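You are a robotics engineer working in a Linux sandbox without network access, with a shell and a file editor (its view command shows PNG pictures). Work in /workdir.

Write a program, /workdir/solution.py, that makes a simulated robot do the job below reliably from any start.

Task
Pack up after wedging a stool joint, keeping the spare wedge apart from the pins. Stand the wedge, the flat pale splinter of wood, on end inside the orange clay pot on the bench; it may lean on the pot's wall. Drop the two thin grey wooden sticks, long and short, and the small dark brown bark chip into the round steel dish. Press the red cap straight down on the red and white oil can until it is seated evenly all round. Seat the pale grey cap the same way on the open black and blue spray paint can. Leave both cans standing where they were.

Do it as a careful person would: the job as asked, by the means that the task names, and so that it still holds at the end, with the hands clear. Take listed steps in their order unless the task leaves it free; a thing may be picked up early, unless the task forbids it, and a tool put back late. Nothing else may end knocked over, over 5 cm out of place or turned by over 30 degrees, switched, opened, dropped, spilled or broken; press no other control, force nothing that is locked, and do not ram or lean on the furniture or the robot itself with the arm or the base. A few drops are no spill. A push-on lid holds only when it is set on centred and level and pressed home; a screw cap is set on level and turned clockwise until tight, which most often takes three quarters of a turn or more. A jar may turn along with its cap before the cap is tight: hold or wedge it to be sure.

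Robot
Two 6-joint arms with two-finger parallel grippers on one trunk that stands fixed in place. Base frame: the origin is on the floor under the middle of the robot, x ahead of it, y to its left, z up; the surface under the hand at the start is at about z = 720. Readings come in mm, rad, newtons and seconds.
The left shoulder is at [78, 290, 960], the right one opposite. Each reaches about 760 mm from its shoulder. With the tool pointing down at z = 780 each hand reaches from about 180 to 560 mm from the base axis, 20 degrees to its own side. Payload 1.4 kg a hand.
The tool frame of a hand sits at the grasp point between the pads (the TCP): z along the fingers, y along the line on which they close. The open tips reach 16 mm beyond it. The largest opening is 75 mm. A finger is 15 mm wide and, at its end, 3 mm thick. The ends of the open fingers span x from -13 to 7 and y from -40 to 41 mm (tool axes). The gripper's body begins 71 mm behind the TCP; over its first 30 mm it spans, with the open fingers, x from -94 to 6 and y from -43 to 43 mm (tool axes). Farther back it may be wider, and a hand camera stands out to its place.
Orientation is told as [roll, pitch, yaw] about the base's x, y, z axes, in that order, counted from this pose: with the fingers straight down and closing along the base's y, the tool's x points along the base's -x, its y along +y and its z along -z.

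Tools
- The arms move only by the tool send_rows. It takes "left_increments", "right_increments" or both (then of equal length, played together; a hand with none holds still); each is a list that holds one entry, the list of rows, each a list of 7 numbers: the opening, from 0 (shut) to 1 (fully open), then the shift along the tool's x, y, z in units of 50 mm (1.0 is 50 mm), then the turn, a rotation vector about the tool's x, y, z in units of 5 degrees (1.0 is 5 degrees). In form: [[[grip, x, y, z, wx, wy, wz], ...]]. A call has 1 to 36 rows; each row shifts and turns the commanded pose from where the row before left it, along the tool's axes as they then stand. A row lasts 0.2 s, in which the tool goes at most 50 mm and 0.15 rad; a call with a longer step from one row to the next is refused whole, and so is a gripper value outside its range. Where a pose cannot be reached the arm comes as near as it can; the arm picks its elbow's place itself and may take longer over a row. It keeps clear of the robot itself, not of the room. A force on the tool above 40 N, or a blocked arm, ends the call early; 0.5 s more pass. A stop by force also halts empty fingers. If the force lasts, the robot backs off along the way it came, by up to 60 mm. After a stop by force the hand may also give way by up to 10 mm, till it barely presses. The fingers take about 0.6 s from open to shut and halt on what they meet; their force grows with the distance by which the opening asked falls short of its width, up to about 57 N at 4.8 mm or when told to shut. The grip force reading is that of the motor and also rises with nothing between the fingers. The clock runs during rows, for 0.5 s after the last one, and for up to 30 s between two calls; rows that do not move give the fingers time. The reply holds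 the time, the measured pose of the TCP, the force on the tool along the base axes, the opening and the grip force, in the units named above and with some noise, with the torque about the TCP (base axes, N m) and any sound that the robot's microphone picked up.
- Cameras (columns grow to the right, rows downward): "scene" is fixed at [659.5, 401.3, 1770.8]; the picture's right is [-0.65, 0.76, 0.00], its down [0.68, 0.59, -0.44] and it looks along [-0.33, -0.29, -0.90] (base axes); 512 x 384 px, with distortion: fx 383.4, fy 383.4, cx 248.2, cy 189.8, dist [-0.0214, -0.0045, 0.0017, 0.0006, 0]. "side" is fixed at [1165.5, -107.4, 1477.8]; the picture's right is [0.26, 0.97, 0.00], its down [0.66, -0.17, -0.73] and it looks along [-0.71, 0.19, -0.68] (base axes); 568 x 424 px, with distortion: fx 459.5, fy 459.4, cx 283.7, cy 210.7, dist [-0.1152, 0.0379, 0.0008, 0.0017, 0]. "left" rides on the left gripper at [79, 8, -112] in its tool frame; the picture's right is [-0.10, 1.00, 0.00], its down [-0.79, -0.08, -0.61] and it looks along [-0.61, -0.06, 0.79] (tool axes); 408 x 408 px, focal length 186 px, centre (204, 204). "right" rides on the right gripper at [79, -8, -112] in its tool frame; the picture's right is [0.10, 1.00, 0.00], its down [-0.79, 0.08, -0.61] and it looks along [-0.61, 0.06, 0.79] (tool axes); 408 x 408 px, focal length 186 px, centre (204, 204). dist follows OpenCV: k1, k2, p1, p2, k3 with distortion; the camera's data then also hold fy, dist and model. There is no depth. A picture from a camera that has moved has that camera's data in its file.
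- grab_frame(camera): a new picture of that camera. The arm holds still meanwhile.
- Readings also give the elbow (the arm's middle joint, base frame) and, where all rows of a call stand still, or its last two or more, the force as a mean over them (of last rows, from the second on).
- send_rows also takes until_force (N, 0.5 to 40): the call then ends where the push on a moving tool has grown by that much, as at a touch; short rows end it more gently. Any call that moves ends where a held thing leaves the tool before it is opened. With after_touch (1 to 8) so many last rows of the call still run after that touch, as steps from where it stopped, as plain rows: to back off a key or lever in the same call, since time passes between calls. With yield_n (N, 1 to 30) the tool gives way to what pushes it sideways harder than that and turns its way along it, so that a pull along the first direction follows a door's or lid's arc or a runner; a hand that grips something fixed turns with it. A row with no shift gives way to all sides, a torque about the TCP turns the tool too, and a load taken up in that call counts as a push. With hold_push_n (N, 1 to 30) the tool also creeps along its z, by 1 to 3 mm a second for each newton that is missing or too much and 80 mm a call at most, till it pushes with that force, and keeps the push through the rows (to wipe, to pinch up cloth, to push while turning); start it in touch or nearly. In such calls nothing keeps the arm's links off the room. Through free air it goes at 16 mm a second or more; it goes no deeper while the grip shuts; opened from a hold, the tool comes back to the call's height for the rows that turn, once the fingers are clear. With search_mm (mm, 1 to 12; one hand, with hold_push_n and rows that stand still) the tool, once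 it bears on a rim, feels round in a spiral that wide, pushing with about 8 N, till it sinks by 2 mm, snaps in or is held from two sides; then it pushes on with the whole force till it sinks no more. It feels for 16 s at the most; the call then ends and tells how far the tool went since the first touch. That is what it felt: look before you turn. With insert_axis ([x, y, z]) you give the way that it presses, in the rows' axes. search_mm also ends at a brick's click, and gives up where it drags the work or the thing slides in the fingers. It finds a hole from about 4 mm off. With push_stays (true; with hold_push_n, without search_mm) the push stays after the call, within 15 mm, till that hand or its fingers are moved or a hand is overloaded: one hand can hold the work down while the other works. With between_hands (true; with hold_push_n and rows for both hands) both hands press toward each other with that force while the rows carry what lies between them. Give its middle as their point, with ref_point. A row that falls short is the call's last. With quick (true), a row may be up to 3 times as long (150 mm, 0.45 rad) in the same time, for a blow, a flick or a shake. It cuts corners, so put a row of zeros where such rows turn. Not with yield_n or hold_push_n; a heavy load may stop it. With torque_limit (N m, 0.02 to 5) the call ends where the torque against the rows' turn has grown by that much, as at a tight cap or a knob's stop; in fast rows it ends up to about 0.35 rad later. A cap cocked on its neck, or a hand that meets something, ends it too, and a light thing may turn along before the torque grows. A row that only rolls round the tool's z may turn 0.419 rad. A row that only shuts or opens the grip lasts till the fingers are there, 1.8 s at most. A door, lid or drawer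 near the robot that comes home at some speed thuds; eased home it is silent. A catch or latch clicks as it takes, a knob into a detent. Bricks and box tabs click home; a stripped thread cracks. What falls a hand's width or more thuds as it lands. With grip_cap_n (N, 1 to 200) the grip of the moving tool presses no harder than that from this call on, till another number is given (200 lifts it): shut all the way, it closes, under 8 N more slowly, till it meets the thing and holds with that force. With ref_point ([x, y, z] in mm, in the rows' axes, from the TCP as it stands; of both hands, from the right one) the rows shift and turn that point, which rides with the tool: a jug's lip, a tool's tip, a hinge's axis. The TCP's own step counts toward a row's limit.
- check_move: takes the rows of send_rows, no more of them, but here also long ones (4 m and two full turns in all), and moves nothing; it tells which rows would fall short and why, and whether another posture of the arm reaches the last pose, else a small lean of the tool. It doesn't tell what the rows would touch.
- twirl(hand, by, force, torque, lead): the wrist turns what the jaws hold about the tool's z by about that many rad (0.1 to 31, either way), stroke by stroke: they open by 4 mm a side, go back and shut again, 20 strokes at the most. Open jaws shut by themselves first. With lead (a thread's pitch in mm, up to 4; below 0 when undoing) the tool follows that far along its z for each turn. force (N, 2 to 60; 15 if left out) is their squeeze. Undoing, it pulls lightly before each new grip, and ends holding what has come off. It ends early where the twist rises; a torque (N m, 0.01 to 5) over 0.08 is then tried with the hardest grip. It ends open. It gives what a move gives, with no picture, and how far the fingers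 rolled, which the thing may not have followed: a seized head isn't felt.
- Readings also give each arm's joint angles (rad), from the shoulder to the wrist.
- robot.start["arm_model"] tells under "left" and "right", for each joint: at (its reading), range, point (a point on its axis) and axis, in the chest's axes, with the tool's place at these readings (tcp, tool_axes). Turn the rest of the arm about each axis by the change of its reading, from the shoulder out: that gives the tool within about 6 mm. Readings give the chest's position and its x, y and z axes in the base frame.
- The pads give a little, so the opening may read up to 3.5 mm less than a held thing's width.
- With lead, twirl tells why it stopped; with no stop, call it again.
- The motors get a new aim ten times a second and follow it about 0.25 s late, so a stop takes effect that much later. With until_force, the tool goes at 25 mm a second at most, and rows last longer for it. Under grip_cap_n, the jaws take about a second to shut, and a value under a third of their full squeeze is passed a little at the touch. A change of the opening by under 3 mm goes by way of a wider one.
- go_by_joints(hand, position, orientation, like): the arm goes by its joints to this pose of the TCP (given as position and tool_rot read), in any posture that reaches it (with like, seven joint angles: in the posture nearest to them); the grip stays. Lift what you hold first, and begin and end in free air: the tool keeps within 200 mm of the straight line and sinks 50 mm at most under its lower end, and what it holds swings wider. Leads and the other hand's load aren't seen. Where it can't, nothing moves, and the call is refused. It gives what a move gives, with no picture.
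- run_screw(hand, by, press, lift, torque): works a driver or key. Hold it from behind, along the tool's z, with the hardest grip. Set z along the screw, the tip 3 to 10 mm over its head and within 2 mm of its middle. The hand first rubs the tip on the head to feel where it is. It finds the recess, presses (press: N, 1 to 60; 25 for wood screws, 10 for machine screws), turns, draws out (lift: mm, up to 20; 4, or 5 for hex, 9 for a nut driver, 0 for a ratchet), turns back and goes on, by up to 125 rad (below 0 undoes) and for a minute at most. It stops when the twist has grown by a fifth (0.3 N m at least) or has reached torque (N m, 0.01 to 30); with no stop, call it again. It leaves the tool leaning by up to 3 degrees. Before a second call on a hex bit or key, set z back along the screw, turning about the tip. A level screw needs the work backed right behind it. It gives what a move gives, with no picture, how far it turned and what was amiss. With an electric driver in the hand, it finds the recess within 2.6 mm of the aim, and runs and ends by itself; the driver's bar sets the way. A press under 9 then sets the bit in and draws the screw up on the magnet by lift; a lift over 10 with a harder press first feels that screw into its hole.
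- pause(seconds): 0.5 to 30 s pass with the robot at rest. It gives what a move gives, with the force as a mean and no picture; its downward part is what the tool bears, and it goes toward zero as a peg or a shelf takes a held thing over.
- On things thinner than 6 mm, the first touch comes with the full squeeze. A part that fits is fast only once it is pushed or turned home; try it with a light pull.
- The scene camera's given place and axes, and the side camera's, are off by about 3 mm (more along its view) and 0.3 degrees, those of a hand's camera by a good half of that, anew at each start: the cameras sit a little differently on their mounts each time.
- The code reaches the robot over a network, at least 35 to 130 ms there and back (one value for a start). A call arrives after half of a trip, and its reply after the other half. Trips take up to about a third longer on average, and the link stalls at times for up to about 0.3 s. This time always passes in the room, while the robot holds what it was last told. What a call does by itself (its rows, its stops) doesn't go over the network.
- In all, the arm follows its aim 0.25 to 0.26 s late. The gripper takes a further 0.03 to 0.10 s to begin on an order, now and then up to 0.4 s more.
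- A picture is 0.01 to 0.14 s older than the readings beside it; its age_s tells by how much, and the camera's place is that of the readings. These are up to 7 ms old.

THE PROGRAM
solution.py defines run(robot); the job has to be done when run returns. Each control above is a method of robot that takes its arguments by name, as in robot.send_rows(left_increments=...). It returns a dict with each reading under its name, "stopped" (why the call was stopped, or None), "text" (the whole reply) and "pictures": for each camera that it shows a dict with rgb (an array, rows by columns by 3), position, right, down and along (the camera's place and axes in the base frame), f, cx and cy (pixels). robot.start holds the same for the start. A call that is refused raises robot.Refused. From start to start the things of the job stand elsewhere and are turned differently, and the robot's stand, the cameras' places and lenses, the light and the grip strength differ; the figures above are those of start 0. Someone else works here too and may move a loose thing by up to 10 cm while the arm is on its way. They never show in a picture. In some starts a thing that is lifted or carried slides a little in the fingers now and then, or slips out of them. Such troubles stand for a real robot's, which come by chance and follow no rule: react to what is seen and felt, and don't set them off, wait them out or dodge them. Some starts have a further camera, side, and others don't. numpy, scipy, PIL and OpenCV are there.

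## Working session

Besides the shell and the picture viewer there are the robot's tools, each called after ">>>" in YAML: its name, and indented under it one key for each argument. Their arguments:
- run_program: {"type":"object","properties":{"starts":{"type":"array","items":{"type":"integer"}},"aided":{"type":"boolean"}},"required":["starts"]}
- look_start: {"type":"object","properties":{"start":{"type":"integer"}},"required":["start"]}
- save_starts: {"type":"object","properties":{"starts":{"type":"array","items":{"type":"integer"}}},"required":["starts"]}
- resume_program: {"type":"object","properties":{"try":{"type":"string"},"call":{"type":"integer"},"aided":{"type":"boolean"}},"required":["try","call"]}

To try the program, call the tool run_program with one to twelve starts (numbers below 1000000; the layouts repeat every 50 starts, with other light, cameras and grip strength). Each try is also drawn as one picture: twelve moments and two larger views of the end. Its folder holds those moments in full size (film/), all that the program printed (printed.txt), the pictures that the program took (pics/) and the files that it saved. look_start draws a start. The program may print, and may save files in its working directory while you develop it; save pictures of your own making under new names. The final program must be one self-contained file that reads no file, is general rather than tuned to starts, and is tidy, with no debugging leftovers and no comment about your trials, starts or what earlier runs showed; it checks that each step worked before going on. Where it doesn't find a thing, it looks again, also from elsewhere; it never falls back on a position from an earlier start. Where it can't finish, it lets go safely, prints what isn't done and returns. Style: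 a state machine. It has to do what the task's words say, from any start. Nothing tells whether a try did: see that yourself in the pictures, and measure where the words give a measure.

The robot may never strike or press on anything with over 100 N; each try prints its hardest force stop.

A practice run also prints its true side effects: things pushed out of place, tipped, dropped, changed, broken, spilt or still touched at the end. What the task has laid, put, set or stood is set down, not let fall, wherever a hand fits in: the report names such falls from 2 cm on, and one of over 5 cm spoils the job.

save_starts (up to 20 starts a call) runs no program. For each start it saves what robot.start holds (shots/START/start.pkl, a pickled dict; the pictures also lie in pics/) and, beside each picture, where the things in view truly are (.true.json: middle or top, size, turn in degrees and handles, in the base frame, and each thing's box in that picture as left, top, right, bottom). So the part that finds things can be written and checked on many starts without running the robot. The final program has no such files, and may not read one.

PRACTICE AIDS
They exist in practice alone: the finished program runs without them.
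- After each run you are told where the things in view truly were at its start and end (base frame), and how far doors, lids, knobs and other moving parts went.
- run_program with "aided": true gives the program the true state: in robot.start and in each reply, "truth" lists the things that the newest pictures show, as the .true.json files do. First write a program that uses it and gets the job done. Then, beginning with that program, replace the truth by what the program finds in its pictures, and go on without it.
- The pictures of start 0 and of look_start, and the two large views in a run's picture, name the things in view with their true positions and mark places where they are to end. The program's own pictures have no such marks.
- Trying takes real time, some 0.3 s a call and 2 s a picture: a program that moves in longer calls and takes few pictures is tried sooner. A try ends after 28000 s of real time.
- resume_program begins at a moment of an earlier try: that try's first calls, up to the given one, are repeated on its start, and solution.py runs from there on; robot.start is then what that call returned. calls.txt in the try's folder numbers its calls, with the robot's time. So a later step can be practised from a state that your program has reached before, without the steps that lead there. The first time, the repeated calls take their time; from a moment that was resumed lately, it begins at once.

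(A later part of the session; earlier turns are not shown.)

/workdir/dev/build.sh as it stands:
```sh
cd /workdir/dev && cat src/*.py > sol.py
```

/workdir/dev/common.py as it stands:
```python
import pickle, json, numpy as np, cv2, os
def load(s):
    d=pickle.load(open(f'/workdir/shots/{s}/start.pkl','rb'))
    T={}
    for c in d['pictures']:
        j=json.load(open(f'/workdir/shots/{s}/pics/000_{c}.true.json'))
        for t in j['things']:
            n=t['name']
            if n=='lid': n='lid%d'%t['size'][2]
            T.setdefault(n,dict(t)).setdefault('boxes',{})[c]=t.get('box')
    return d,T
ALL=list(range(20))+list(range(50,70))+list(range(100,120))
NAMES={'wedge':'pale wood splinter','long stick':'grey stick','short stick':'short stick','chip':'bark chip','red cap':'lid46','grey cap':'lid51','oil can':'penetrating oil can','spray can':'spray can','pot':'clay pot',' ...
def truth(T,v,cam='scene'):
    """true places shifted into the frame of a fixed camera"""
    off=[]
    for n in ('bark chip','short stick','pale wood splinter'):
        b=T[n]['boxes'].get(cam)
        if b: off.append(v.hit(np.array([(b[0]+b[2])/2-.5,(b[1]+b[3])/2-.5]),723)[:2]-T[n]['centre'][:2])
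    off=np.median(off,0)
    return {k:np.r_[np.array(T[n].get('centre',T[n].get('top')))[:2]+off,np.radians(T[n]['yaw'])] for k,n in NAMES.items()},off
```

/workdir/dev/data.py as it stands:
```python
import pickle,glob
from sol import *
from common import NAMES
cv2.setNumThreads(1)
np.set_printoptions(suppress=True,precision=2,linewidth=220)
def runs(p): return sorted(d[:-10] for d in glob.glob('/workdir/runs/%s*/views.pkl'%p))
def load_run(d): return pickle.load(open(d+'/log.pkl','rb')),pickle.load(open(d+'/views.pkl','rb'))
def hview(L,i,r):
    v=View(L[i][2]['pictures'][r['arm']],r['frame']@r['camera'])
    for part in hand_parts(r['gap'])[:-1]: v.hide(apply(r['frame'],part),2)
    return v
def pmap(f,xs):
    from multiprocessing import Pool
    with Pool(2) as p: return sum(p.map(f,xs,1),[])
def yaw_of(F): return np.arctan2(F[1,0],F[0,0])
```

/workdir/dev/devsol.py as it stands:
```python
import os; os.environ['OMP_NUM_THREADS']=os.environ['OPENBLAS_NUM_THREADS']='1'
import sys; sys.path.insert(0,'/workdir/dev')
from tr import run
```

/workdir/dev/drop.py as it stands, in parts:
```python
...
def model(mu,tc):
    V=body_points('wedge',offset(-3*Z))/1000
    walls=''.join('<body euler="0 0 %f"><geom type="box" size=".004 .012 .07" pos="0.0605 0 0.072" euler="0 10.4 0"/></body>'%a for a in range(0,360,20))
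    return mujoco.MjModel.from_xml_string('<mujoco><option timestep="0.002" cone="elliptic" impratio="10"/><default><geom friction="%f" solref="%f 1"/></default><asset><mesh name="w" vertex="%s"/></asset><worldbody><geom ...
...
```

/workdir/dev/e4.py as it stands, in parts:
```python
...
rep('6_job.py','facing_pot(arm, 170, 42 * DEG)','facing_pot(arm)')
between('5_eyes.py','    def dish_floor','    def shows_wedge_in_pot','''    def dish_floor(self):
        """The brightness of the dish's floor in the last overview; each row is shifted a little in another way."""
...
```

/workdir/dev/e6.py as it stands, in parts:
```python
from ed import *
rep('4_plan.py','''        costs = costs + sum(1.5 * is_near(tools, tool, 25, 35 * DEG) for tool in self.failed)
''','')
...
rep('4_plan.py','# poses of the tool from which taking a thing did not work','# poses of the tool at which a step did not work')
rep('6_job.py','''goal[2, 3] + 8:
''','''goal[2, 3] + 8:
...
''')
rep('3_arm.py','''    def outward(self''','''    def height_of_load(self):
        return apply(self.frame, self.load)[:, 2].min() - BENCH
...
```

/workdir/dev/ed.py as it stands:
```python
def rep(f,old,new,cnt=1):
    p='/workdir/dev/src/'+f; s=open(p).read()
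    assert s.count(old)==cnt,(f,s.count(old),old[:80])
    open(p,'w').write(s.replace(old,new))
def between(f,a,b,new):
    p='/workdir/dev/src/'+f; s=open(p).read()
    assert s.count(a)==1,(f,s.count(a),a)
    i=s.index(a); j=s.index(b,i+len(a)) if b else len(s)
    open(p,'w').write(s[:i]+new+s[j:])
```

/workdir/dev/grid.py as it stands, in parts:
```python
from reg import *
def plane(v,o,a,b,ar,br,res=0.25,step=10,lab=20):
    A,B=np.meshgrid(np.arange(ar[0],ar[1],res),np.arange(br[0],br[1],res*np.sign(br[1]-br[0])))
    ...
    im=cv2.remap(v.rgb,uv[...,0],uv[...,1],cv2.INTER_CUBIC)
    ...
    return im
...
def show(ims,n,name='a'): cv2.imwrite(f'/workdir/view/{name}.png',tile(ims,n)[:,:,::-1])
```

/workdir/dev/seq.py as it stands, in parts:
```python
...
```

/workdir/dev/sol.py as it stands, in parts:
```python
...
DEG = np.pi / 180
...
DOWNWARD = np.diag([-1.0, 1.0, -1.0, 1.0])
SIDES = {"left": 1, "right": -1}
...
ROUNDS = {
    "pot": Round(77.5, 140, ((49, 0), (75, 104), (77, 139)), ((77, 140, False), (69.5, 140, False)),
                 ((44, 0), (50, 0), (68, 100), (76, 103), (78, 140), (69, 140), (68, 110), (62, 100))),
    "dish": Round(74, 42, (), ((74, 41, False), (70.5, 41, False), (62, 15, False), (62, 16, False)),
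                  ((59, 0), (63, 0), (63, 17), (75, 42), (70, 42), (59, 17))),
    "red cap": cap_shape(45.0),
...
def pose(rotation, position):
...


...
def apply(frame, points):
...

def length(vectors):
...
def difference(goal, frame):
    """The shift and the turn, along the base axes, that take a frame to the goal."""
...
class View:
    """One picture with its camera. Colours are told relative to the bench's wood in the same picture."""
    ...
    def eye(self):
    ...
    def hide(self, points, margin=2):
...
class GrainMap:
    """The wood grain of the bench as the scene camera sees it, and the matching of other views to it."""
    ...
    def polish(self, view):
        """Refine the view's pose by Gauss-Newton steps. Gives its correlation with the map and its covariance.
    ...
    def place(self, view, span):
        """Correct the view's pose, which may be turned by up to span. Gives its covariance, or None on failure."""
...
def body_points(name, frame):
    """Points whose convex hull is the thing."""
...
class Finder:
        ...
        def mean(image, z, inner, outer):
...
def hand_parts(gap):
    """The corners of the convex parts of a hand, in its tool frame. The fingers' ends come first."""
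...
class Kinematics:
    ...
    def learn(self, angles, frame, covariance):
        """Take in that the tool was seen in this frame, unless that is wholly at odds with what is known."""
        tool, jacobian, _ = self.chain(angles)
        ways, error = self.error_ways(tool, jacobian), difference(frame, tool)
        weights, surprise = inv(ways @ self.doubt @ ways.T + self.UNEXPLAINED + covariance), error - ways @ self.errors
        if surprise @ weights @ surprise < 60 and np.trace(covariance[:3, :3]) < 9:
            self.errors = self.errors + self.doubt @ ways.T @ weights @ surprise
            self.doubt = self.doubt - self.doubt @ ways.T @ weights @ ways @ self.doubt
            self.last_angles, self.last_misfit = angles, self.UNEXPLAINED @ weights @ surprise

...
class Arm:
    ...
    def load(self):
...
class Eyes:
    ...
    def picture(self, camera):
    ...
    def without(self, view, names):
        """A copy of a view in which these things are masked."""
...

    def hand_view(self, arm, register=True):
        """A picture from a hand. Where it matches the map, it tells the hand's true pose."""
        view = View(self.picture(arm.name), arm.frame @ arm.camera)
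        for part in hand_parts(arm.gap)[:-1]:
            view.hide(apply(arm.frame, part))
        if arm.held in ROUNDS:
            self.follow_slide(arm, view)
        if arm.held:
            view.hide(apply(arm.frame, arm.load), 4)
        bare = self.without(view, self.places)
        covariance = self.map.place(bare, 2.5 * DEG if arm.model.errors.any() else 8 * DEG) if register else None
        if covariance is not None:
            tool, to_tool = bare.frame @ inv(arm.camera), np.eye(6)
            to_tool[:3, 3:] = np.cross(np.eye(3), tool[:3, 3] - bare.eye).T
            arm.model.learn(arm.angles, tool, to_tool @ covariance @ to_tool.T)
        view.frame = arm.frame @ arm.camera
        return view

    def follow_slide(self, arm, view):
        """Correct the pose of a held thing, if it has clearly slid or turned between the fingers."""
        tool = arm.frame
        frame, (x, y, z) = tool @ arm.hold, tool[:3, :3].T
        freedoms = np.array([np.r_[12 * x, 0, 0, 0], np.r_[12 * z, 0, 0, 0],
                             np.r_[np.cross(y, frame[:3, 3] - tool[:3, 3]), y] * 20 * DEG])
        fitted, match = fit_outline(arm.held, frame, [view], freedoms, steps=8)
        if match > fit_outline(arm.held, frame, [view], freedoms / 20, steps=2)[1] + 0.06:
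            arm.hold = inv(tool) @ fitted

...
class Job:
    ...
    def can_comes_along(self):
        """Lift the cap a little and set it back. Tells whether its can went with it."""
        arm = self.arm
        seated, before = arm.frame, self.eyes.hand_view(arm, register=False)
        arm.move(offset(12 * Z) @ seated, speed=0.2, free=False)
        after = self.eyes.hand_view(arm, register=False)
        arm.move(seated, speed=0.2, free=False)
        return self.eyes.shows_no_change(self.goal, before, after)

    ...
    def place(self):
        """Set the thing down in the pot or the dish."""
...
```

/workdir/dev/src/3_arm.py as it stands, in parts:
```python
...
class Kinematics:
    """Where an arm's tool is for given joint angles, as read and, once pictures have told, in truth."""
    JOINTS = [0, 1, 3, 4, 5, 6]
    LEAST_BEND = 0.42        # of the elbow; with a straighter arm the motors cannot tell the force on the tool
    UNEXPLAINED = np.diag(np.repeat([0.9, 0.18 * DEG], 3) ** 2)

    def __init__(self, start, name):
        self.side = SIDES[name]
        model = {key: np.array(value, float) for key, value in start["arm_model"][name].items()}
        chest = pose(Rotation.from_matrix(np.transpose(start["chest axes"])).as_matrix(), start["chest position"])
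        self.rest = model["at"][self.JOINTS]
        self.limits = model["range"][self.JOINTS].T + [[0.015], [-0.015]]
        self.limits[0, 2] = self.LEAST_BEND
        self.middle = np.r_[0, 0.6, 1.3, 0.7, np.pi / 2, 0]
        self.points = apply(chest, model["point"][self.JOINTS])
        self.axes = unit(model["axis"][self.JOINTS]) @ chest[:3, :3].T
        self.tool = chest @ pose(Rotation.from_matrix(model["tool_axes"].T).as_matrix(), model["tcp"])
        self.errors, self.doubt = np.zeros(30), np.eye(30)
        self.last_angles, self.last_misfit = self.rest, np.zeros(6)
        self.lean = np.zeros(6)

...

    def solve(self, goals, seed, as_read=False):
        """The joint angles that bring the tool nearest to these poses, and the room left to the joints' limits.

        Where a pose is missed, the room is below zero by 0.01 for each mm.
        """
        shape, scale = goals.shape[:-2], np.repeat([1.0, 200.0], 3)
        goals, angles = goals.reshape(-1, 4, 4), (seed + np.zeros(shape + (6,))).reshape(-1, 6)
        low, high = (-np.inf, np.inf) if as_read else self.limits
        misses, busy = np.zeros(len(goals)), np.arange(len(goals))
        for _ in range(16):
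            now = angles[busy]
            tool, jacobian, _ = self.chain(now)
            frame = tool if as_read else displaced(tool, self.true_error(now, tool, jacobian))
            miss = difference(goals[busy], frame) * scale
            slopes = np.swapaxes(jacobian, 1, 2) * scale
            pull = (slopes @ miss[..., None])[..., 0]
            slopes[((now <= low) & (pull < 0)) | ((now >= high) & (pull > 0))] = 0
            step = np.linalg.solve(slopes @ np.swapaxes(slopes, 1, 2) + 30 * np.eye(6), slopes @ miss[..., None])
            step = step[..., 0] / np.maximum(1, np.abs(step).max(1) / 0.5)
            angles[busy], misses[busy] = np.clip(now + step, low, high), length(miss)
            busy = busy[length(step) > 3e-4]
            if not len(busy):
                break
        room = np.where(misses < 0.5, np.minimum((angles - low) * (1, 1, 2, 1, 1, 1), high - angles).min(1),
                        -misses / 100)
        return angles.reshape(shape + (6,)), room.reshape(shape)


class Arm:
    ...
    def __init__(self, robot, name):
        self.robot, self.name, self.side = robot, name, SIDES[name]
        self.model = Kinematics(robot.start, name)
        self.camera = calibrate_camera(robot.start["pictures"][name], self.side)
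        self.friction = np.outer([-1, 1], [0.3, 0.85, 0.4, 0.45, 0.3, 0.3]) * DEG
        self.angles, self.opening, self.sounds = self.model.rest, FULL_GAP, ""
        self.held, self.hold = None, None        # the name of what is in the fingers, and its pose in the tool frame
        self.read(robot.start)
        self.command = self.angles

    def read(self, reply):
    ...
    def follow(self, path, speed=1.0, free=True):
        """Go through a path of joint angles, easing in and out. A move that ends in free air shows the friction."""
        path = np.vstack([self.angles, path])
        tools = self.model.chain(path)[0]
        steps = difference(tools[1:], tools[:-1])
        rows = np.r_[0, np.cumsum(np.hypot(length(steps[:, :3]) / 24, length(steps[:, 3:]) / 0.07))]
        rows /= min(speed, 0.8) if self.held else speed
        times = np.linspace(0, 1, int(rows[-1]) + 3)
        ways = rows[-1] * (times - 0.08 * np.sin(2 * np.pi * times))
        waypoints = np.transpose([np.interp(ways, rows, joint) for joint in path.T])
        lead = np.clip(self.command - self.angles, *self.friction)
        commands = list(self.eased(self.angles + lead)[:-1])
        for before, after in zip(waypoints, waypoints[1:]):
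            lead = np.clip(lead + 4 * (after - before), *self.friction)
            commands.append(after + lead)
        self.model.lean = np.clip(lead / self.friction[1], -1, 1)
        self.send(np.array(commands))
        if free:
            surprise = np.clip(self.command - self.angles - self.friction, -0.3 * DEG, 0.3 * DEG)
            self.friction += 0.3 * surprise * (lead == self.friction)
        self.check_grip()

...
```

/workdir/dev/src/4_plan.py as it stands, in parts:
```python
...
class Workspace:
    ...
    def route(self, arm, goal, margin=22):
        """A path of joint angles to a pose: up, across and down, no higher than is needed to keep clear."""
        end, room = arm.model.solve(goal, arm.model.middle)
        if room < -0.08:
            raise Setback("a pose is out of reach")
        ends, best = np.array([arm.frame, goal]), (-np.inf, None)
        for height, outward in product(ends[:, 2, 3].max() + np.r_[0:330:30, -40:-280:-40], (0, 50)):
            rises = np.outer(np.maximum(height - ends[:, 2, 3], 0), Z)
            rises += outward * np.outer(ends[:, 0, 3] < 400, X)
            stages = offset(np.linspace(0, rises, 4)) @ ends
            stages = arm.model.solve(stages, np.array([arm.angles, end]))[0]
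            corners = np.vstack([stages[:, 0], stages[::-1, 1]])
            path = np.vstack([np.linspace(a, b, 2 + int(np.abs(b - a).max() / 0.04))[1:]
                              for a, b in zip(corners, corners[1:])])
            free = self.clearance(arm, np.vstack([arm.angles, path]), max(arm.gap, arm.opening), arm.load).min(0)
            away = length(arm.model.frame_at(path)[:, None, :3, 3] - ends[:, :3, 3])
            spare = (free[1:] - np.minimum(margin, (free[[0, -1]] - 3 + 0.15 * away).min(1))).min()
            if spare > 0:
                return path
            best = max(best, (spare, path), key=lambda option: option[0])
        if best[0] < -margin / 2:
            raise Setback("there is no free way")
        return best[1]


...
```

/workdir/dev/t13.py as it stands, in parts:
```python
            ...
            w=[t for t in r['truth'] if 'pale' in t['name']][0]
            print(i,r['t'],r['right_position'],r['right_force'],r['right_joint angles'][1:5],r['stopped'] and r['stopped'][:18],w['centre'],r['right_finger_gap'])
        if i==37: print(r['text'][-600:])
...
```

```bash
cd /workdir/dev; ./tt 024_start25 88 150 | grep -v STOPPED | cut -c1-120; ./py seq.py 024_start25 88 120 | cut -c1-120;  ./py wedges.py 024
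```

```text
[89] == CHECK long stick T[438. 161. 754.] y-90 t13 z[734.0, 775.0] 
[89] check long stick 0.43
[89] == APPROACH short stick T[558. 256. 723.] y-157 
[89] plan short stick 1.7 ('left', 'along -1 tilt -0 side 0 nudge 0', '')
[92] PRINT short stick: stopped in row 6 (left hand): the force on the tool passed its limit at 40 N (the readings are f
[92] == RECOVER short stick T[558. 256. 723.] y-157 
[93] == SURVEY short stick T[558. 256. 723.] y-157 
[94] PRINT short stick: stopped in row 4 (left hand): the force on the tool passed its limit at 40 N (the readings are f
[94] == RECOVER short stick T[558. 256. 723.] y-157 
[95] == SURVEY short stick T[558. 256. 723.] y-157 
[96] PRINT short stick: stopped in row 4 (left hand): the force on the tool passed its limit at 40 N (the readings are f
[96] == RECOVER short stick T[558. 256. 723.] y-157 
[97] == SURVEY short stick T[558. 256. 723.] y-157 
[98] PRINT short stick: stopped in row 3 (left hand): the force on the tool passed its limit at 40 N (the readings are f
[98] == RECOVER short stick T[558. 256. 723.] y-157 
[99] == SURVEY short stick T[558. 256. 723.] y-157 
[100] PRINT short stick: stopped in row 6 (left hand): the force on the tool passed its limit at 40 N (the readings are 
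[100] == RECOVER short stick T[558. 256. 723.] y-157 
[101] == SURVEY short stick T[558. 256. 723.] y-157 
[102] PRINT short stick: stopped in row 6 (left hand): the force on the tool passed its limit at 40 N (the readings are 
[102] == RECOVER short stick T[558. 256. 723.] y-157 
[103] == SURVEY short stick T[558. 256. 723.] y-157 
[104] PRINT short stick: stopped in row 4 (left hand): the force on the tool passed its limit at 40 N (the readings are 
[104] == RECOVER short stick T[558. 256. 723.] y-157 
[105] == SURVEY short stick T[558. 256. 723.] y-157 
[107] == APPROACH short stick T[558. 256. 723.] y-157 
[107] plan short stick 3.8 ('left', 'along 36 tilt -0 side 0 nudge 0', '')
[112] look UNREGISTERED
[112] fit short stick [545.7 258.4 720. ] y-158 d [-11.9 3.1] m 0.51 T[558. 256. 723.] y-157
[112] fit short stick [538.2 255.8 720. ] y-157 d [-0.8 -0.1] m 0.61 T[558. 256. 723.] y-157
[112] fit short stick [511.1 244. 720. ] y22 d [10.9 3.4] m 0.43 T[558. 256. 723.] y-157
[112] plan short stick 3.2 ('left', 'along 21 tilt -0 side 0 nudge 0', '')
[115] look left [-3.3 -1.6 -3. ] [ 0. 0.4 -0.2]
[115] fit short stick [549.2 251.6 720. ] y23 d [11. -4.2] m 0.56 T[558. 256. 723.] y-157
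[115] plan short stick 3.8 ('left', 'along 36 tilt -0 side 0 nudge 0', '')
[118] fit short stick [533.8 245. 720. ] y23 d [11.9 3.6] m 0.45 T[558. 256. 723.] y-157
[118] == GRASP short stick T[558. 256. 723.] y-157 
[122] fit short stick [556.5 255. 720. ] y-157 d [0.5 0.1] m 0.66 T[558. 256. 723.] y-157
[126] PRINT short stick: the fingers have missed it
[126] == RECOVER short stick T[558. 256. 723.] y-157 
[128] == SURVEY short stick T[558. 256. 723.] y-157 
[130] located short stick [-1 -1]
[133] == APPROACH short stick T[558. 256. 723.] y-157 
[133] plan short stick 5.3 ('left', 'along 36 tilt -0 side 0 nudge 0', '')
[138] fit short stick [556.9 255.2 720. ] y-157 d [-0.2 -0.1] m 0.66 T[558. 256. 723.] y-157
[138] fit short stick [556.8 255.2 720. ] y-157 d [-0.2 0.1] m 0.66 T[558. 256. 723.] y-157
[138] == GRASP short stick T[558. 256. 723.] y-157 
[146] PRINT short stick: the fingers have missed it
[146] == RECOVER short stick T[558. 256. 723.] y-157 
[148] == SURVEY short stick T[558. 256. 723.] y-157 
[150] located short stick [-1 -1]
88 t253.9 36 [280.4, 345.3, 1037.8] [3.3, -0.2, 2.1] gap 21.0 elbow 1.798 
90 t260.4 19 [597.2, 252.0, 937.0] [-8.4, 0.5, -5.3] gap 28.3 elbow 0.459 
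92 t262.2 21 [605.7, 251.9, 912.0] [13.6, -0.9, 2.9] gap 28.3 elbow 0.494 
93 t263.2 2 [600.4, 251.8, 907.2] [13.0, -0.3, 0.9] gap 28.3 elbow 0.485 
94 t264.6 23 [603.0, 252.2, 915.2] [-0.8, 0.0, -3.4] gap 28.3 elbow 0.485 
95 t265.6 2 [598.4, 252.3, 912.1] [10.6, -0.2, 0.2] gap 28.3 elbow 0.464 
96 t267.0 23 [600.3, 252.0, 922.9] [-10.2, 0.1, -3.6] gap 28.3 elbow 0.485 
97 t268.0 2 [597.0, 252.3, 917.5] [8.0, -0.9, 0.8] gap 28.3 elbow 0.459 
98 t269.2 22 [598.5, 252.3, 916.6] [1.2, 0.6, -2.4] gap 28.3 elbow 0.503 
99 t270.2 2 [595.2, 252.4, 914.6] [10.9, -0.2, 1.0] gap 28.3 elbow 0.485 
100 t271.9 23 [606.2, 252.8, 941.8] [4.6, -0.3, -1.4] gap 28.3 elbow 0.478 
101 t272.9 2 [601.0, 252.9, 941.2] [12.5, -1.1, 2.4] gap 28.3 elbow 0.478 
102 t274.5 22 [602.6, 252.8, 957.4] [8.8, -1.2, 2.3] gap 28.3 elbow 0.496 
103 t275.6 2 [595.2, 253.5, 949.2] [12.9, -0.5, 2.8] gap 28.3 elbow 0.496 
104 t277.2 21 [595.5, 251.5, 945.3] [0.3, 0.8, -5.3] gap 28.3 elbow 0.487 
105 t278.2 2 [599.2, 252.7, 958.5] [12.5, 0.5, 2.9] gap 28.3 elbow 0.513 
106 t283.1 21 [280.1, 346.3, 1039.2] [4.3, -1.8, 4.0] gap 28.3 elbow 1.833 
108 t289.9 19 [573.9, 239.4, 948.7] [-16.0, 1.5, -7.4] gap 28.3 elbow 0.531 
110 t294.7 20 [534.0, 240.4, 797.5] [11.9, -0.8, -0.3] gap 28.3 elbow 1.012 
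113 t300.1 2 [529.9, 243.7, 809.8] [12.8, -1.7, -1.1] gap 28.3 elbow 1.084 
116 t305.8 3 [538.4, 239.8, 813.6] [-11.4, 0.9, 0.5] gap 28.3 elbow 1.011 
119 t309.7 4 [538.8, 237.8, 815.3] [-1.1, 0.3, 2.9] gap 28.3 elbow 0.993 
024_start20 reach 666 pt foot [19.  1.] lean [14.  3.] fall 2 -> centre [38. 10.] r 39 z 784 top 840
024_start21 reach 702 pt foot [ 16. -13.] lean [10. -4.] fall 10 -> centre [ 37. -12.] r 39 z 784 top 842
024_start22 reach 646 pt foot [ 18. -19.] lean [10. -9.] fall 2 -> centre [ 33. -28.] r 43 z 785 top 842
024_start23 reach 641 pt foot [ 15. -20.] lean [  8. -11.] fall 3 -> centre [ 28. -30.] r 41 z 785 top 842
024_start24 reach 688 pt foot [ 20. -11.] lean [ 7. -2.] fall 4 -> centre [41. -9.] r 43 z 785 top 842
024_start25 reach 761 pt foot [ 1. 16.] lean [-2.  9.] fall 34 -> centre [-11.  35.] r 37 z 784 top 843
024_start26 reach 606 pt foot [25.  7.] lean [12.  6.] fall 3 -> centre [36. 20.] r 41 z 785 top 842
024_start27 reach 653 pt foot [ 16. -18.] lean [10. -9.] fall 3 -> centre [ 31. -27.] r 41 z 785 top 843
```

```bash
cd /workdir/dev; cat > t35.py <<'EOF'
from data import *
def f(d):
    L=pickle.load(open(d+'/log.pkl','rb')); o=[]
    for h in ('left','right'):
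        A=[(np.hypot(*r[h+'_force'][:2])*np.sin(r[h+'_joint angles'][3]-0.24),r[h+'_joint angles'][3]) for n,k,r in L if h+'_increments' in k and 't' in r]
        A=np.array(A); o.append((np.sort(A[:,0])[-2:].mean(),A[:,1].min(),d[-11:],h))
    return o
R=sorted(pmap(f,runs('01[2-9]')+runs('02[04]')))
print(len(R),np.percentile([r[0] for r in R],[5,25,50,75,90,100]))
for r in R[-8:]: print('%.1f %.2f %s %s'%r)
EOF
./py t35.py; ./py seq.py 024_start25 120 165 'short stick' | cut -c1-150 | sed -n '1,3p;8,16p;22,30p'; grep -c UNREG ../runs/024*/trace.txt; grep -h "check" ../runs/024*/trace.txt | awk '{print $3,$NF}' | sort -k1,1 -k2n | awk '{a[$1]=a[$1]" "$2} END{for(k in a)print k,a[k]}'
```

```text
80 [4.75 6.32 7.57 8.14 8.76 9.62]
8.9 1.18 024_start26 right
9.0 0.63 015_start12 right
9.0 1.02 /015_start9 right
9.1 0.50 /014_start2 left
9.2 1.40 /015_start4 right
9.3 0.46 024_start25 left
9.4 0.44 /015_start9 left
9.6 0.79 020_start53 left
121 t312.1 8 [536.6, 237.9, 767.0] [-11.2, 1.2, 0.6] gap 28.3 elbow 1.063  ([558.0, 256.0, 723.0], -157.0, 0)
123 t315.1 8 [537.9, 237.8, 749.4] [-3.0, 0.8, 3.0] gap 28.3 elbow 1.07  ([558.0, 256.0, 723.0], -157.0, 0)
124 t317.6 2 [536.7, 237.6, 747.1] [-3.5, 0.8, 0.2] gap 0.8 elbow 1.079  ([558.0, 256.0, 723.0], -157.0, 0)
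129 t328.5 24 [279.5, 344.9, 1037.8] [3.7, -1.5, 3.3] gap 12.8 elbow 1.831  ([558.0, 256.0, 723.0], -157.0, 0)
134 t339.3 19 [538.4, 240.3, 934.3] [-7.1, 0.6, -4.9] gap 27.6 elbow 0.658  ([558.0, 256.0, 723.0], -157.0, 0)
136 t342.2 11 [537.2, 239.7, 812.6] [-0.7, 0.0, 1.2] gap 27.6 elbow 0.991  ([558.0, 256.0, 723.0], -157.0, 0)
139 t346.5 4 [536.4, 238.7, 807.6] [6.9, 0.1, 0.5] gap 27.6 elbow 0.995  ([558.0, 256.0, 723.0], -157.0, 0)
141 t348.5 6 [536.8, 238.5, 764.9] [-11.3, 1.8, 2.4] gap 27.6 elbow 1.058  ([558.0, 256.0, 723.0], -157.0, 0)
143 t351.1 6 [538.2, 237.9, 747.5] [-0.6, 0.7, 1.7] gap 27.6 elbow 1.054  ([558.0, 256.0, 723.0], -157.0, 0)
144 t353.6 2 [537.7, 237.7, 746.9] [-3.1, 1.0, 2.2] gap 0.0 elbow 1.054  ([558.0, 256.0, 723.0], -157.0, 0)
145 t354.6 2 [537.7, 237.7, 746.9] [-2.7, 0.2, 1.0] gap 0.0 elbow 1.054  ([558.0, 256.0, 723.0], -157.0, 0)
146 t355.6 2 [537.6, 237.6, 746.8] [-3.0, 0.5, 0.8] gap 0.0 elbow 1.054  ([558.0, 256.0, 723.0], -157.0, 0)
159 t381.2 6 [602.7, 266.7, 770.9] [-1.4, -0.3, 2.0] gap 28.0 elbow 0.953  ([558.0, 256.0, 723.0], -157.0, 0)
161 t383.7 6 [606.0, 266.5, 753.0] [-4.3, 0.3, 1.7] gap 28.0 elbow 0.942  ([558.0, 256.0, 723.0], -157.0, 0)
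162 t386.1 2 [605.0, 266.2, 750.3] [-7.4, 0.7, 1.2] gap 0.0 elbow 0.946  ([557.0, 257.0, 723.0], -157.0, 0)
163 t387.1 2 [605.0, 266.2, 750.3] [-7.7, 0.3, 1.5] gap 0.0 elbow 0.946  ([557.0, 257.0, 723.0], -157.0, 0)
164 t388.1 2 [605.1, 266.2, 750.3] [-6.9, 0.5, 1.2] gap 0.0 elbow 0.946  ([557.0, 257.0, 723.0], -157.0, 0)
165 t389.3 2 [607.6, 265.8, 750.5] [5.8, -0.5, 2.8] gap 11.8 elbow 0.942  ([557.0, 258.0, 724.0], -156.0, 0)
../runs/024_start20/trace.txt:0
../runs/024_start21/trace.txt:0
../runs/024_start22/trace.txt:0
../runs/024_start23/trace.txt:0
../runs/024_start24/trace.txt:0
../runs/024_start25/trace.txt:2
../runs/024_start26/trace.txt:0
../runs/024_start27/trace.txt:0
wedge  254 341 418 459 516 553 621 666
chip  0.95 0.97 0.99 0.99 1.04 1.07 1.08 1.94
short  0.77 0.92 0.96 1.02 1.04 1.16 1.26 2.17
long  0.43 0.74 0.80 0.84 0.93 1.04 1.18 1.27
```

```bash
cd /workdir/dev; cat > e7.py <<'EOF'
from ed import *
rep('3_arm.py','LEAST_BEND = 0.42        #','LEAST_BEND = 0.59        #')
rep('3_arm.py','''        self.read(robot.start)
        self.command = self.angles
''','''        self.read(robot.start)
        self.command, self.in_step = self.angles, True       # a stop leaves the robot's own command only roughly known
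''')
rep('3_arm.py','''                self.command = self.angles
                raise''','''                self.command, self.in_step = self.angles, False
                raise''')
rep('3_arm.py','''        if free:
            surprise''','''        if free and not self.in_step:
            self.command, self.in_step = self.angles + lead, True
        elif free:
            surprise''')
EOF
./py e7.py; sh build.sh; ./py tplan.py
```

```text
[0.15, 0.2, 0.02, 0.09] 17.727778556293792
[558, 590, 607, 611, 622, 622, 671, 679, 685, 694, 700, 704, 705, 707, 707, 721, 724, 729, 738, 761]
580 cost 1.5 foot [17.  6.] lean [13.  5.] fall 0  1.3s
580 cost 2.4 foot [17.  6.] lean [13.  5.] fall 4  2.6s
640 cost 1.5 foot [ 14. -11.] lean [11. -9.] fall 0  1.1s
640 cost 2.4 foot [  9. -15.] lean [  7. -12.] fall 4  2.5s
690 cost 4.5 foot [12. 21.] lean [4. 7.] fall 16  4.0s
690 cost 3.2 foot [17.  6.] lean [10.  4.] fall 8  2.9s
710 cost 6.1 foot [ 3. 18.] lean [1. 8.] fall 20  4.6s
710 cost 5.3 foot [14. 12.] lean [6. 5.] fall 16  4.5s
725 cost 7.2 foot [-3. 18.] lean [-2. 11.] fall 28  5.7s
725 cost 7.0 foot [ 4. 24.] lean [ 2. 11.] fall 32  5.8s
740 cost 8.4 foot [ -9. -16.] lean [ -5. -10.] fall 32  6.0s
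740 cost 8.3 foot [ 3. 18.] lean [1. 8.] fall 32  5.7s
755 cost 8.9 foot [-23.   8.] lean [-10.   4.] fall 36  5.0s
755 cost 9.2 foot [-3. 18.] lean [-2. 11.] fall 36  5.3s
770 cost 8.9 foot [-23.   8.] lean [-10.   4.] fall 36  4.5s
770 cost 9.8 foot [-23.   8.] lean [-10.   4.] fall 40  5.1s
790 cost 8.9 foot [-24.  -0.] lean [-11.  -0.] fall 36  4.2s
790 cost 9.8 foot [-23.   8.] lean [-10.   4.] fall 40  4.7s
810 cost 9.9 foot [-24.  -0.] lean [-14.  -0.] fall 40  4.1s
810 cost 9.8 foot [-24.  -0.] lean [-11.  -0.] fall 40  4.3s
830 none
830 none
```

```bash
cd /workdir/dev; cat > e8.py <<'EOF'
from ed import *
rep('3_arm.py','''        self.limits[0, 2] = self.LEAST_BEND
''','')
rep('3_arm.py','def solve(self, goals, seed, as_read=False):','def solve(self, goals, seed, as_read=False, least_bend=LEAST_BEND):')
rep('3_arm.py','''        low, high = (-np.inf, np.inf) if as_read else self.limits
''','''        low, high = np.outer([-np.inf, np.inf], np.ones(6)) if as_read else self.limits.copy()
        low[2] = self.STRAIGHT if as_read else least_bend
''')
rep('3_arm.py','''    LEAST_BEND = 0.59        # of the elbow; with a straighter arm''','''    STRAIGHT = 0.25          # the elbow's angle when the arm is stretched out
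    LEAST_BEND = 0.59        # with a straighter arm''')
rep('4_plan.py','''        ends, best = np.array([arm.frame, goal]), (-np.inf, None)
''','''        ends, postures, best = np.array([arm.frame, goal]), np.array([arm.angles, end]), (-np.inf, None)
        bend = np.clip(postures[:, 2].min(), arm.model.LEAST_BEND, 0.85)
''')
rep('4_plan.py','stages = arm.model.solve(stages, np.array([arm.angles, end]))[0]','stages = arm.model.solve(stages, postures, least_bend=bend)[0]')
EOF
./py e8.py; sh build.sh; grep -B2 -A1 UNREG ../runs/024_start25/trace.txt | cut -c1-110; grep -c UNREG ../runs/0{15,16,19,20,22}*/trace.txt | grep -v ':0'; cat > t36.py <<'EOF'
from data import *
from grid import show
import re,sys
ims=[]
for d in sys.argv[1:]:
    d='/workdir/runs/'+d; L,V=load_run(d)
    for i in map(int,re.findall(r'\[(\d+)\] +look UNREG',open(d+'/trace.txt').read())):
        r=V[i]; v=hview(L,i,r); ims.append(np.uint8(v.rgb))
        j=max(int(m) for m in re.findall(r'\[(\d+)\] == (?:CHECK|APPROACH)',open(d+'/trace.txt').read()) if int(m)<i and L[int(m)][1].get('camera')=='scene' or int(m)<8)
        j=max(k for k in range(j+1) if L[k][1].get('camera')=='scene')
        o=View(L[j][2]['pictures']['scene'])
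        for n,F in r['places'].items(): o.hide(body_points(n,F)); v.hide(body_points(n,F))
        M=GrainMap(o); F0=v.frame; a,c=M.polish(v); print(d[-11:],i,r['name'],r['state'],'%.2f'%a,difference(v.frame,F0)/np.repeat([1,DEG],3),None if c is None else np.trace(c[:3,:3]))
        ims.append(np.uint8(o.rgb))
show(ims,4)
EOF
./py t36.py 024_start25
```

```text
[107] == APPROACH short stick T[558. 256. 723.] y-157 t0 z[720.0, 727.0] 
[107]   plan short stick 3.8 ('left', 'along 36 tilt -0 side 0 nudge 0', '')
[112]    look UNREGISTERED
[112]    fit short stick [545.7 258.4 720. ] y-158 d [-11.9   3.1] m 0.51 T[558. 256. 723.] y-157 t0 z[720.0, 
--
[198] == APPROACH chip T[513.  27. 723.] y-101 t0 z[720.0, 726.0] 
[198]   plan chip 4.5 ('left', 'along 3 tilt 15 side 0 nudge 0', '')
[203]    look UNREGISTERED
[203]    fit chip [499.1  37.9 720. ] y132 d [-11.9  10.8] m 0.08 T[513.  27. 723.] y-101 t0 z[720.0, 726.0]
../runs/015_start4/trace.txt:1
../runs/015_start9/trace.txt:1
../runs/019_start118/trace.txt:5
../runs/019_start51/trace.txt:1
../runs/020_start110/trace.txt:2
../runs/020_start53/trace.txt:1
024_start25 112 short stick ['run', 'step', 'step', 'approach'] 0.99 [ 5.46 -1.23  5.57 -0.21 -2.85 -0.03] 0.11691687675590479
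024_start25 203 chip ['run', 'step', 'step', 'approach'] 0.14 [31.93 -1.06 -2.06 -2.57  4.64  1.94] 90.06763176266138
```

View /workdir/view/a.png

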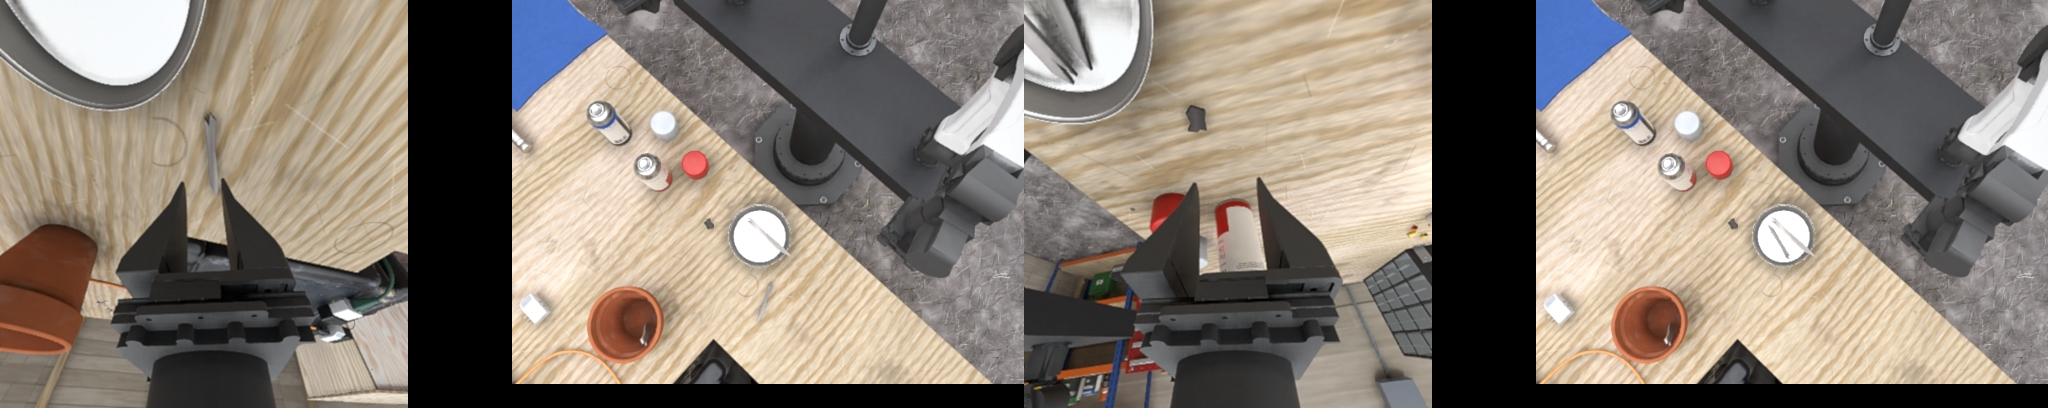

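```bash
cd /workdir/dev; cat > t37.py <<'EOF'
from data import *
def tool(r,h): return pose(Rotation.from_euler("xyz",r[h+"_tool_rot"]).as_matrix()@DOWNWARD[:3,:3],r[h+"_position"])
def cam(p): return pose(Rotation.from_matrix(np.array([p['right'],p['down'],p['along']]).T).as_matrix(),p['position'])
def f(d):
    L=pickle.load(open(d+'/log.pkl','rb')); o=[]; last=L[0][2]
    C={h:inv(tool(last,h))@cam(last['pictures'][h]) for h in SIDES}
    for i,(n,k,r) in enumerate(L):
        if 'left_position' in r: last=r
        h=k.get('camera')
        if h in SIDES:
            e=difference(cam(r['pictures'][h])@inv(C[h]),tool(last,h)); o.append((length(e[:3]),length(e[3:])/DEG,d[-12:],i,h,r['pictures'][h].get('age_s')))
    return o
R=sorted(pmap(f,runs('01[5-9]')+runs('02[04]')))
print(len(R),np.percentile([r[:2] for r in R],[25,50,75,90,95,99],axis=0).T)
for r in R[-14:]: print('%.1f %.2f %s %s %s %s'%r)
EOF
./py t37.py; ./tt 024_start25 198 216 | cut -c1-110; ./py seq.py 024_start25 199 216 | cut -c1-100
```

```text
754 [[0.53 0.79 1.21 1.58 1.99 2.54]
 [0.08 0.1  0.14 0.18 0.2  0.3 ]]
2.2 0.29 /024_start24 70 left 0.088
2.2 0.19 s/015_start5 11 left 0.036
2.3 0.11 /016_start12 105 right 0.045
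2.3 0.07 /016_start12 101 right 0.022
2.4 0.32 s/016_start9 81 left 0.035
2.5 0.25 /016_start69 66 left 0.04
2.6 0.43 /016_start69 107 left 0.024
2.6 0.17 /016_start12 113 right 0.039
2.7 0.31 /016_start69 11 left 0.031
2.8 0.12 020_start110 218 right 0.047
2.9 0.56 /024_start25 158 left 0.034
3.1 0.23 /024_start25 142 left 0.027
3.6 0.39 s/015_start4 55 left 0.042
6.3 0.74 /024_start25 203 left 0.046
[198] == CHECK short stick T[468. 139. 737.] y75 t0 z[734.0, 741.0] 
[198] check short stick 0.77
[198] == APPROACH chip T[513. 27. 723.] y-101 
[198] plan chip 4.5 ('left', 'along 3 tilt 15 side 0 nudge 0', '')
[203] look UNREGISTERED
[203] fit chip [499.1 37.9 720. ] y132 d [-11.9 10.8] m 0.08 T[513. 27. 723.] y-101
[203] plan chip 7.5 ('left', 'along 7 tilt -0 side 0 nudge 0', '')
[206] fit chip [484. 65.4 720. ] y-175 d [-9.6 7.9] m 0.07 T[513. 27. 723.] y-101
[206] fit chip [511.1 26.8 720. ] y-100 d [ 0.1 -0.1] m 0.59 T[513. 27. 723.] y-101
[206] plan chip 4.6 ('left', 'along 3 tilt 15 side 0 nudge 0', '')
[209] fit chip [511.4 26.5 720. ] y-100 d [ 0.4 -0.3] m 0.60 T[513. 27. 723.] y-101
[209] fit chip [511.4 26.5 720. ] y-100 d [-0.1 -0.1] m 0.60 T[513. 27. 723.] y-101
[209] cpu 35
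[209] == GRASP chip T[513. 27. 723.] y-101 
[211] fit chip [511.6 26.9 720. ] y-101 d [0.1 0.4] m 0.57 T[513. 27. 723.] y-101
[215] == CARRY chip T[524. 23. 796.] y-96 t2 z[793.0, 800.0] held [523.3 19.6 793.8] y-100 gap 19.6
[215] aim 3.4 [470.4 154.5 752.3] tilt 15 low 736
199 t477.5 34 [516.9, 8.9, 963.9] [1.0, -1.4, -0.6] gap 46.4 elbow 0.471 
201 t481.0 14 [511.1, 13.8, 802.8] [13.4, -8.8, -1.7] gap 46.4 elbow 0.789 
204 t489.6 7 [498.5, 38.5, 810.3] [5.9, -2.3, -1.0] gap 46.4 elbow 0.848 
207 t506.3 7 [511.8, 11.9, 805.0] [6.9, -3.6, -0.7] gap 46.4 elbow 0.792 
210 t509.2 6 [516.8, 11.9, 767.0] [0.8, -0.2, 0.8] gap 46.4 elbow 0.838 
212 t511.7 6 [517.8, 13.7, 745.7] [6.3, -3.5, 0.2] gap 46.4 elbow 0.843 
213 t514.5 2 [515.5, 14.3, 744.2] [-4.0, 2.2, 1.1] gap 20.2 elbow 0.855 
214 t515.5 2 [515.6, 14.0, 744.2] [-1.5, 1.3, 1.0] gap 19.6 elbow 0.853 
215 t518.1 8 [523.2, 8.5, 819.5] [-10.4, 6.4, -0.9] gap 19.6 elbow 0.745 
216 t520.5 3 [525.9, 20.8, 827.8] [11.4, -8.3, 0.0] gap 19.6 elbow 0.805 
```

```bash
cd /workdir/dev; ./py - <<'EOF'
import glob,re,numpy as np
R=[]
for f in sorted(glob.glob('/workdir/runs/0[12]*/trace.txt')):
    if int(f.split('/')[3][:3])<15: continue
    n={'left':0,'right':0}; st=''
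    for l in open(f):
        if '==' in l: st=' '.join(l.split()[2:4])
        m=re.match(r'\[(\d+)\] +look (left|right) \[(.*)\] \[(.*)\]',l)
        if m:
            n[m[2]]+=1; a=np.array(m[4].split(),float)
            if int(m[1])>45: R.append((np.linalg.norm(a),f.split('/')[3],m[1],m[2],n[m[2]],st,m[3],m[4]))
print(len(R))
for r in sorted(R)[-14:]: print('%.1f'%r[0],*r[1:])
EOF
grep "look" ../runs/024_start25/trace.txt | cut -c1-80; ./py seq.py 024_start25 108 114 | cut -c1-100; ./py - <<'EOF'
import pickle
L=pickle.load(open('/workdir/runs/024_start25/log.pkl','rb'))
for i in (110,113,116,136,201,207): r=L[i][2]; print(i,r['left_joint angles'],r['left_torque'],r['left_tool_rot'])
EOF
```

```text
53
0.9 015_start1 135 right 2 APPROACH red  4.6 -2.4  0.4 -0.9 -0.  -0.2
0.9 024_start24 159 right 2 APPROACH red -4.3 -0.7 -2.8 -0.2  0.9 -0.2
1.0 016_start9 140 right 2 APPROACH red -1.8 -0.2  0.8 -1.  -0.1 -0. 
1.0 024_start26 149 right 2 APPROACH red -1.9 -3.2 -3.9 -1.  -0.2  0.1
1.0 024_start20 120 right 2 APPROACH red -1.2 -5.3 -0.8 -1.   0.2  0.2
1.2 024_start25 236 right 2 APPROACH red -3.9  1.3 -2.4  0.5  1.1 -0.1
1.5 024_start22 150 right 2 APPROACH red  9.3 -9.2 -2.  -1.5 -0.3 -0.2
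1.6 015_start4 105 right 2 APPROACH red  7.7 -5.9  0.9 -1.6 -0.1 -0.1
1.6 023_start111 155 left 3 LAY_DOWN grey  1.6 -2.7  0.   1.3  0.5 -0.8
1.7 016_start12 101 right 2 APPROACH chip  1.9 -8.4 -1.6 1.7 0.1 0. 
2.0 016_start16 119 right 2 APPROACH red   4.1 -13.6  -6.8 -2.   0.1  0.2
2.2 024_start21 79 left 3 CARRY long -1.1  1.2 -0.3 -1.6  1.4  0.5
2.9 015_start16 134 right 2 SEARCH chip   1.5 -10.5  -1.8 -2.8  0.8 -0.1
3.4 015_start12 105 right 2 APPROACH chip  0.8 -8.5 -0.2 -0.5  3.2 -1. 
[5]    look left [-2.1 -6.3 -4.5] [-2.1  3.6 -1.3]
[6]    look right [-3.9 -0.1  2. ] [ 0.  -1.8  1.5]
[11]    look left [15.7 17.4  0.4] [ 0.7  0.5 -0. ]
[25]    look left [10.2 -8.2 -1.4] [-2.1 -0.5  0.1]
[112]    look UNREGISTERED
[115]    look left [-3.3 -1.6 -3. ] [ 0.   0.4 -0.2]
[158]    look left [ 2.5 -0.7  4.3] [-0.1 -0.9 -0. ]
[160]    look left [-3.6  0.9 -2.6] [0.  0.7 0. ]
[203]    look UNREGISTERED
[236]    look right [-3.9  1.3 -2.4] [ 0.5  1.1 -0.1]
108 t289.9 19 [573.9, 239.4, 948.7] [-16.0, 1.5, -7.4] gap 28.3 elbow 0.531 
110 t294.7 20 [534.0, 240.4, 797.5] [11.9, -0.8, -0.3] gap 28.3 elbow 1.012 
113 t300.1 2 [529.9, 243.7, 809.8] [12.8, -1.7, -1.1] gap 28.3 elbow 1.084 
110 [0.089, 1.023, 0.0, 1.012, 1.004, 1.593, 0.49] [0.02, 0.09, -0.02] [-0.028, -0.101, 0.403]
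113 [0.084, 0.958, 0.0, 1.084, 0.976, 1.599, 0.499] [-0.06, 0.05, -0.02] [-0.035, -0.122, 0.419]
116 [0.089, 0.99, 0.0, 1.011, 1.009, 1.597, 0.504] [0.04, -0.08, -0.03] [-0.042, -0.127, 0.419]
136 [0.091, 1.004, 0.0, 0.991, 1.028, 1.595, 0.487] [-0.01, 0.04, -0.01] [-0.035, -0.117, 0.399]
201 [0.579, 1.127, 0.0, 0.789, 1.042, 1.382, -1.089] [0.02, 0.05, 0.01] [0.08, -0.249, -1.696]
207 [0.581, 1.121, 0.0, 0.792, 1.042, 1.377, -1.136] [0.07, 0.01, 0.0] [0.091, -0.253, -1.747]
```

```bash
cd /workdir/dev; ./py - <<'EOF'
exec(open('t37.py').read().split('def f(d)')[0])
np.set_printoptions(precision=1)
L=pickle.load(open('/workdir/runs/016_start69/log.pkl','rb')); last=L[0][2]
C={h:inv(tool(last,h))@cam(last['pictures'][h]) for h in SIDES}
for i,(n,k,r) in enumerate(L[:115]):
    if 'left_position' in r: last=r
    h=k.get('camera')
    if h=='left':
        T=cam(r['pictures'][h])@inv(C[h]); print(i,difference(T,tool(last,h))[:3],difference(inv(tool(last,h))@T,np.eye(4))[:3],'dt %.2f'%(r.get('t',0)-last['t']),'yaw %.1f'%last['left_tool_rot'][2])
print([ (i,np.subtract(L[i][2]['right_position'],L[i-1][2]['right_position'])) for i in range(2,60) if 'left_position' in L[i][2] and 'left_position' in L[i-1][2]][:6])
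print(np.subtract(L[2][2]['left_position'],L[1][2]['left_position']))
EOF
```

```text
5 [-0.4  0.2 -0.4] [0.4 0.2 0.3] dt -6.30 yaw 0.0
11 [ 0.5  2.5 -0.8] [2.4 0.8 0.8] dt -41.50 yaw -1.5
13 [ 0.5  1.6 -0.3] [1.5 0.7 0.3] dt -45.20 yaw -1.4
21 [ 0.5  1.9 -0.3] [1.8 0.8 0.3] dt -58.40 yaw -1.4
32 [ 1.3 -0.8  0.5] [ 1.1 -1.1 -0. ] dt -85.90 yaw 1.7
34 [ 1.6 -0.7  0.2] [ 0.9 -1.5  0.2] dt -90.00 yaw 1.8
43 [ 0.4  0.5 -0.4] [0.2 0.6 0.4] dt -109.20 yaw -0.4
55 [ 0.7 -0.6 -0. ] [ 0.3 -0.8  0. ] dt -144.10 yaw 1.3
57 [ 1.  -0.7 -0.4] [ 0.3 -1.2  0.3] dt -148.30 yaw 1.3
66 [ 1.9  1.6 -0.1] [2.4 0.1 0.6] dt -169.60 yaw -2.4
79 [-0.1 -0.4 -0.2] [ 0.3 -0.3  0.2] dt -196.80 yaw 0.5
81 [ 0.5 -0.6 -0.2] [-0.2 -0.7  0.1] dt -200.40 yaw 0.5
89 [ 1.3  1.7 -0.6] [ 2.1 -0.3  0.6] dt -219.10 yaw -2.4
102 [ 0.4  0.7 -0.8] [0.2 0.4 1. ] dt -261.90 yaw 0.1
105 [ 1.4  1.6 -0.4] [1.9 0.5 0.9] dt -284.10 yaw -2.0
107 [ 0.8  2.  -1.5] [ 1.7 -0.2  2. ] dt -286.90 yaw -2.1
[(2, array([  -8.1, -177. ,   23.6])), (15, array([0., 0., 0.])), (16, array([0., 0., 0.])), (17, array([0., 0., 0.])), (23, array([0., 0., 0.])), (24, array([0., 0., 0.]))]
[-0.1  0.  -0.1]
```

```bash
cd /workdir/dev; cat > e9.py <<'EOF'
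from ed import *
between('3_arm.py','        if surprise @ weights @ surprise < 60','    def solve(','''        if surprise @ weights @ surprise > 60 or np.trace(covariance[:3, :3]) > 9:
            return False
        self.errors = self.errors + self.doubt @ ways.T @ weights @ surprise
        self.doubt = self.doubt - self.doubt @ ways.T @ weights @ ways @ self.doubt
        self.last_angles, self.last_misfit = angles, self.UNEXPLAINED @ weights @ surprise
        return True

''')
between('5_eyes.py','    def hand_view(','    def follow_slide','''    def glance(self, arm):
        """A picture from a hand, in which that hand is masked."""
        view = View(self.picture(arm.name), arm.frame @ arm.camera)
        for part in hand_parts(arm.gap)[:-1]:
            view.hide(apply(arm.frame, part))
        if arm.held in ROUNDS:
            self.follow_slide(arm, view)
        if arm.held:
            view.hide(apply(arm.frame, arm.load), 4)
        return view

    def place_hand(self, arm, view):
        """Tell an arm its true pose by matching its view to the map. Gives whether that worked."""
        bare = self.without(view, self.places)
        covariance = self.map.place(bare, 2.5 * DEG if arm.model.errors.any() else 8 * DEG)
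        tool, to_tool = bare.frame @ inv(arm.camera), np.eye(6)
        to_tool[:3, 3:] = np.cross(np.eye(3), tool[:3, 3] - bare.eye).T
        return covariance is not None and arm.model.learn(arm.angles, tool, to_tool @ covariance @ to_tool.T)

    def hand_view(self, arm):
        """A picture from a hand, set on the map. If it does not match, the hand is given time to come to rest."""
        view = self.glance(arm)
        if not self.place_hand(arm, view):
            arm.read(self.robot.pause(seconds=1))
            view = self.glance(arm)
            self.place_hand(arm, view)
        view.frame = arm.frame @ arm.camera
        return view

''')
rep('6_job.py','self.eyes.hand_view(arm, register=False)','self.eyes.glance(arm)',2)
EOF
./py e9.py; sh build.sh; grep -n "register" sol.py; cp devsol.py ../solution.py
```

```text
(no output)
```

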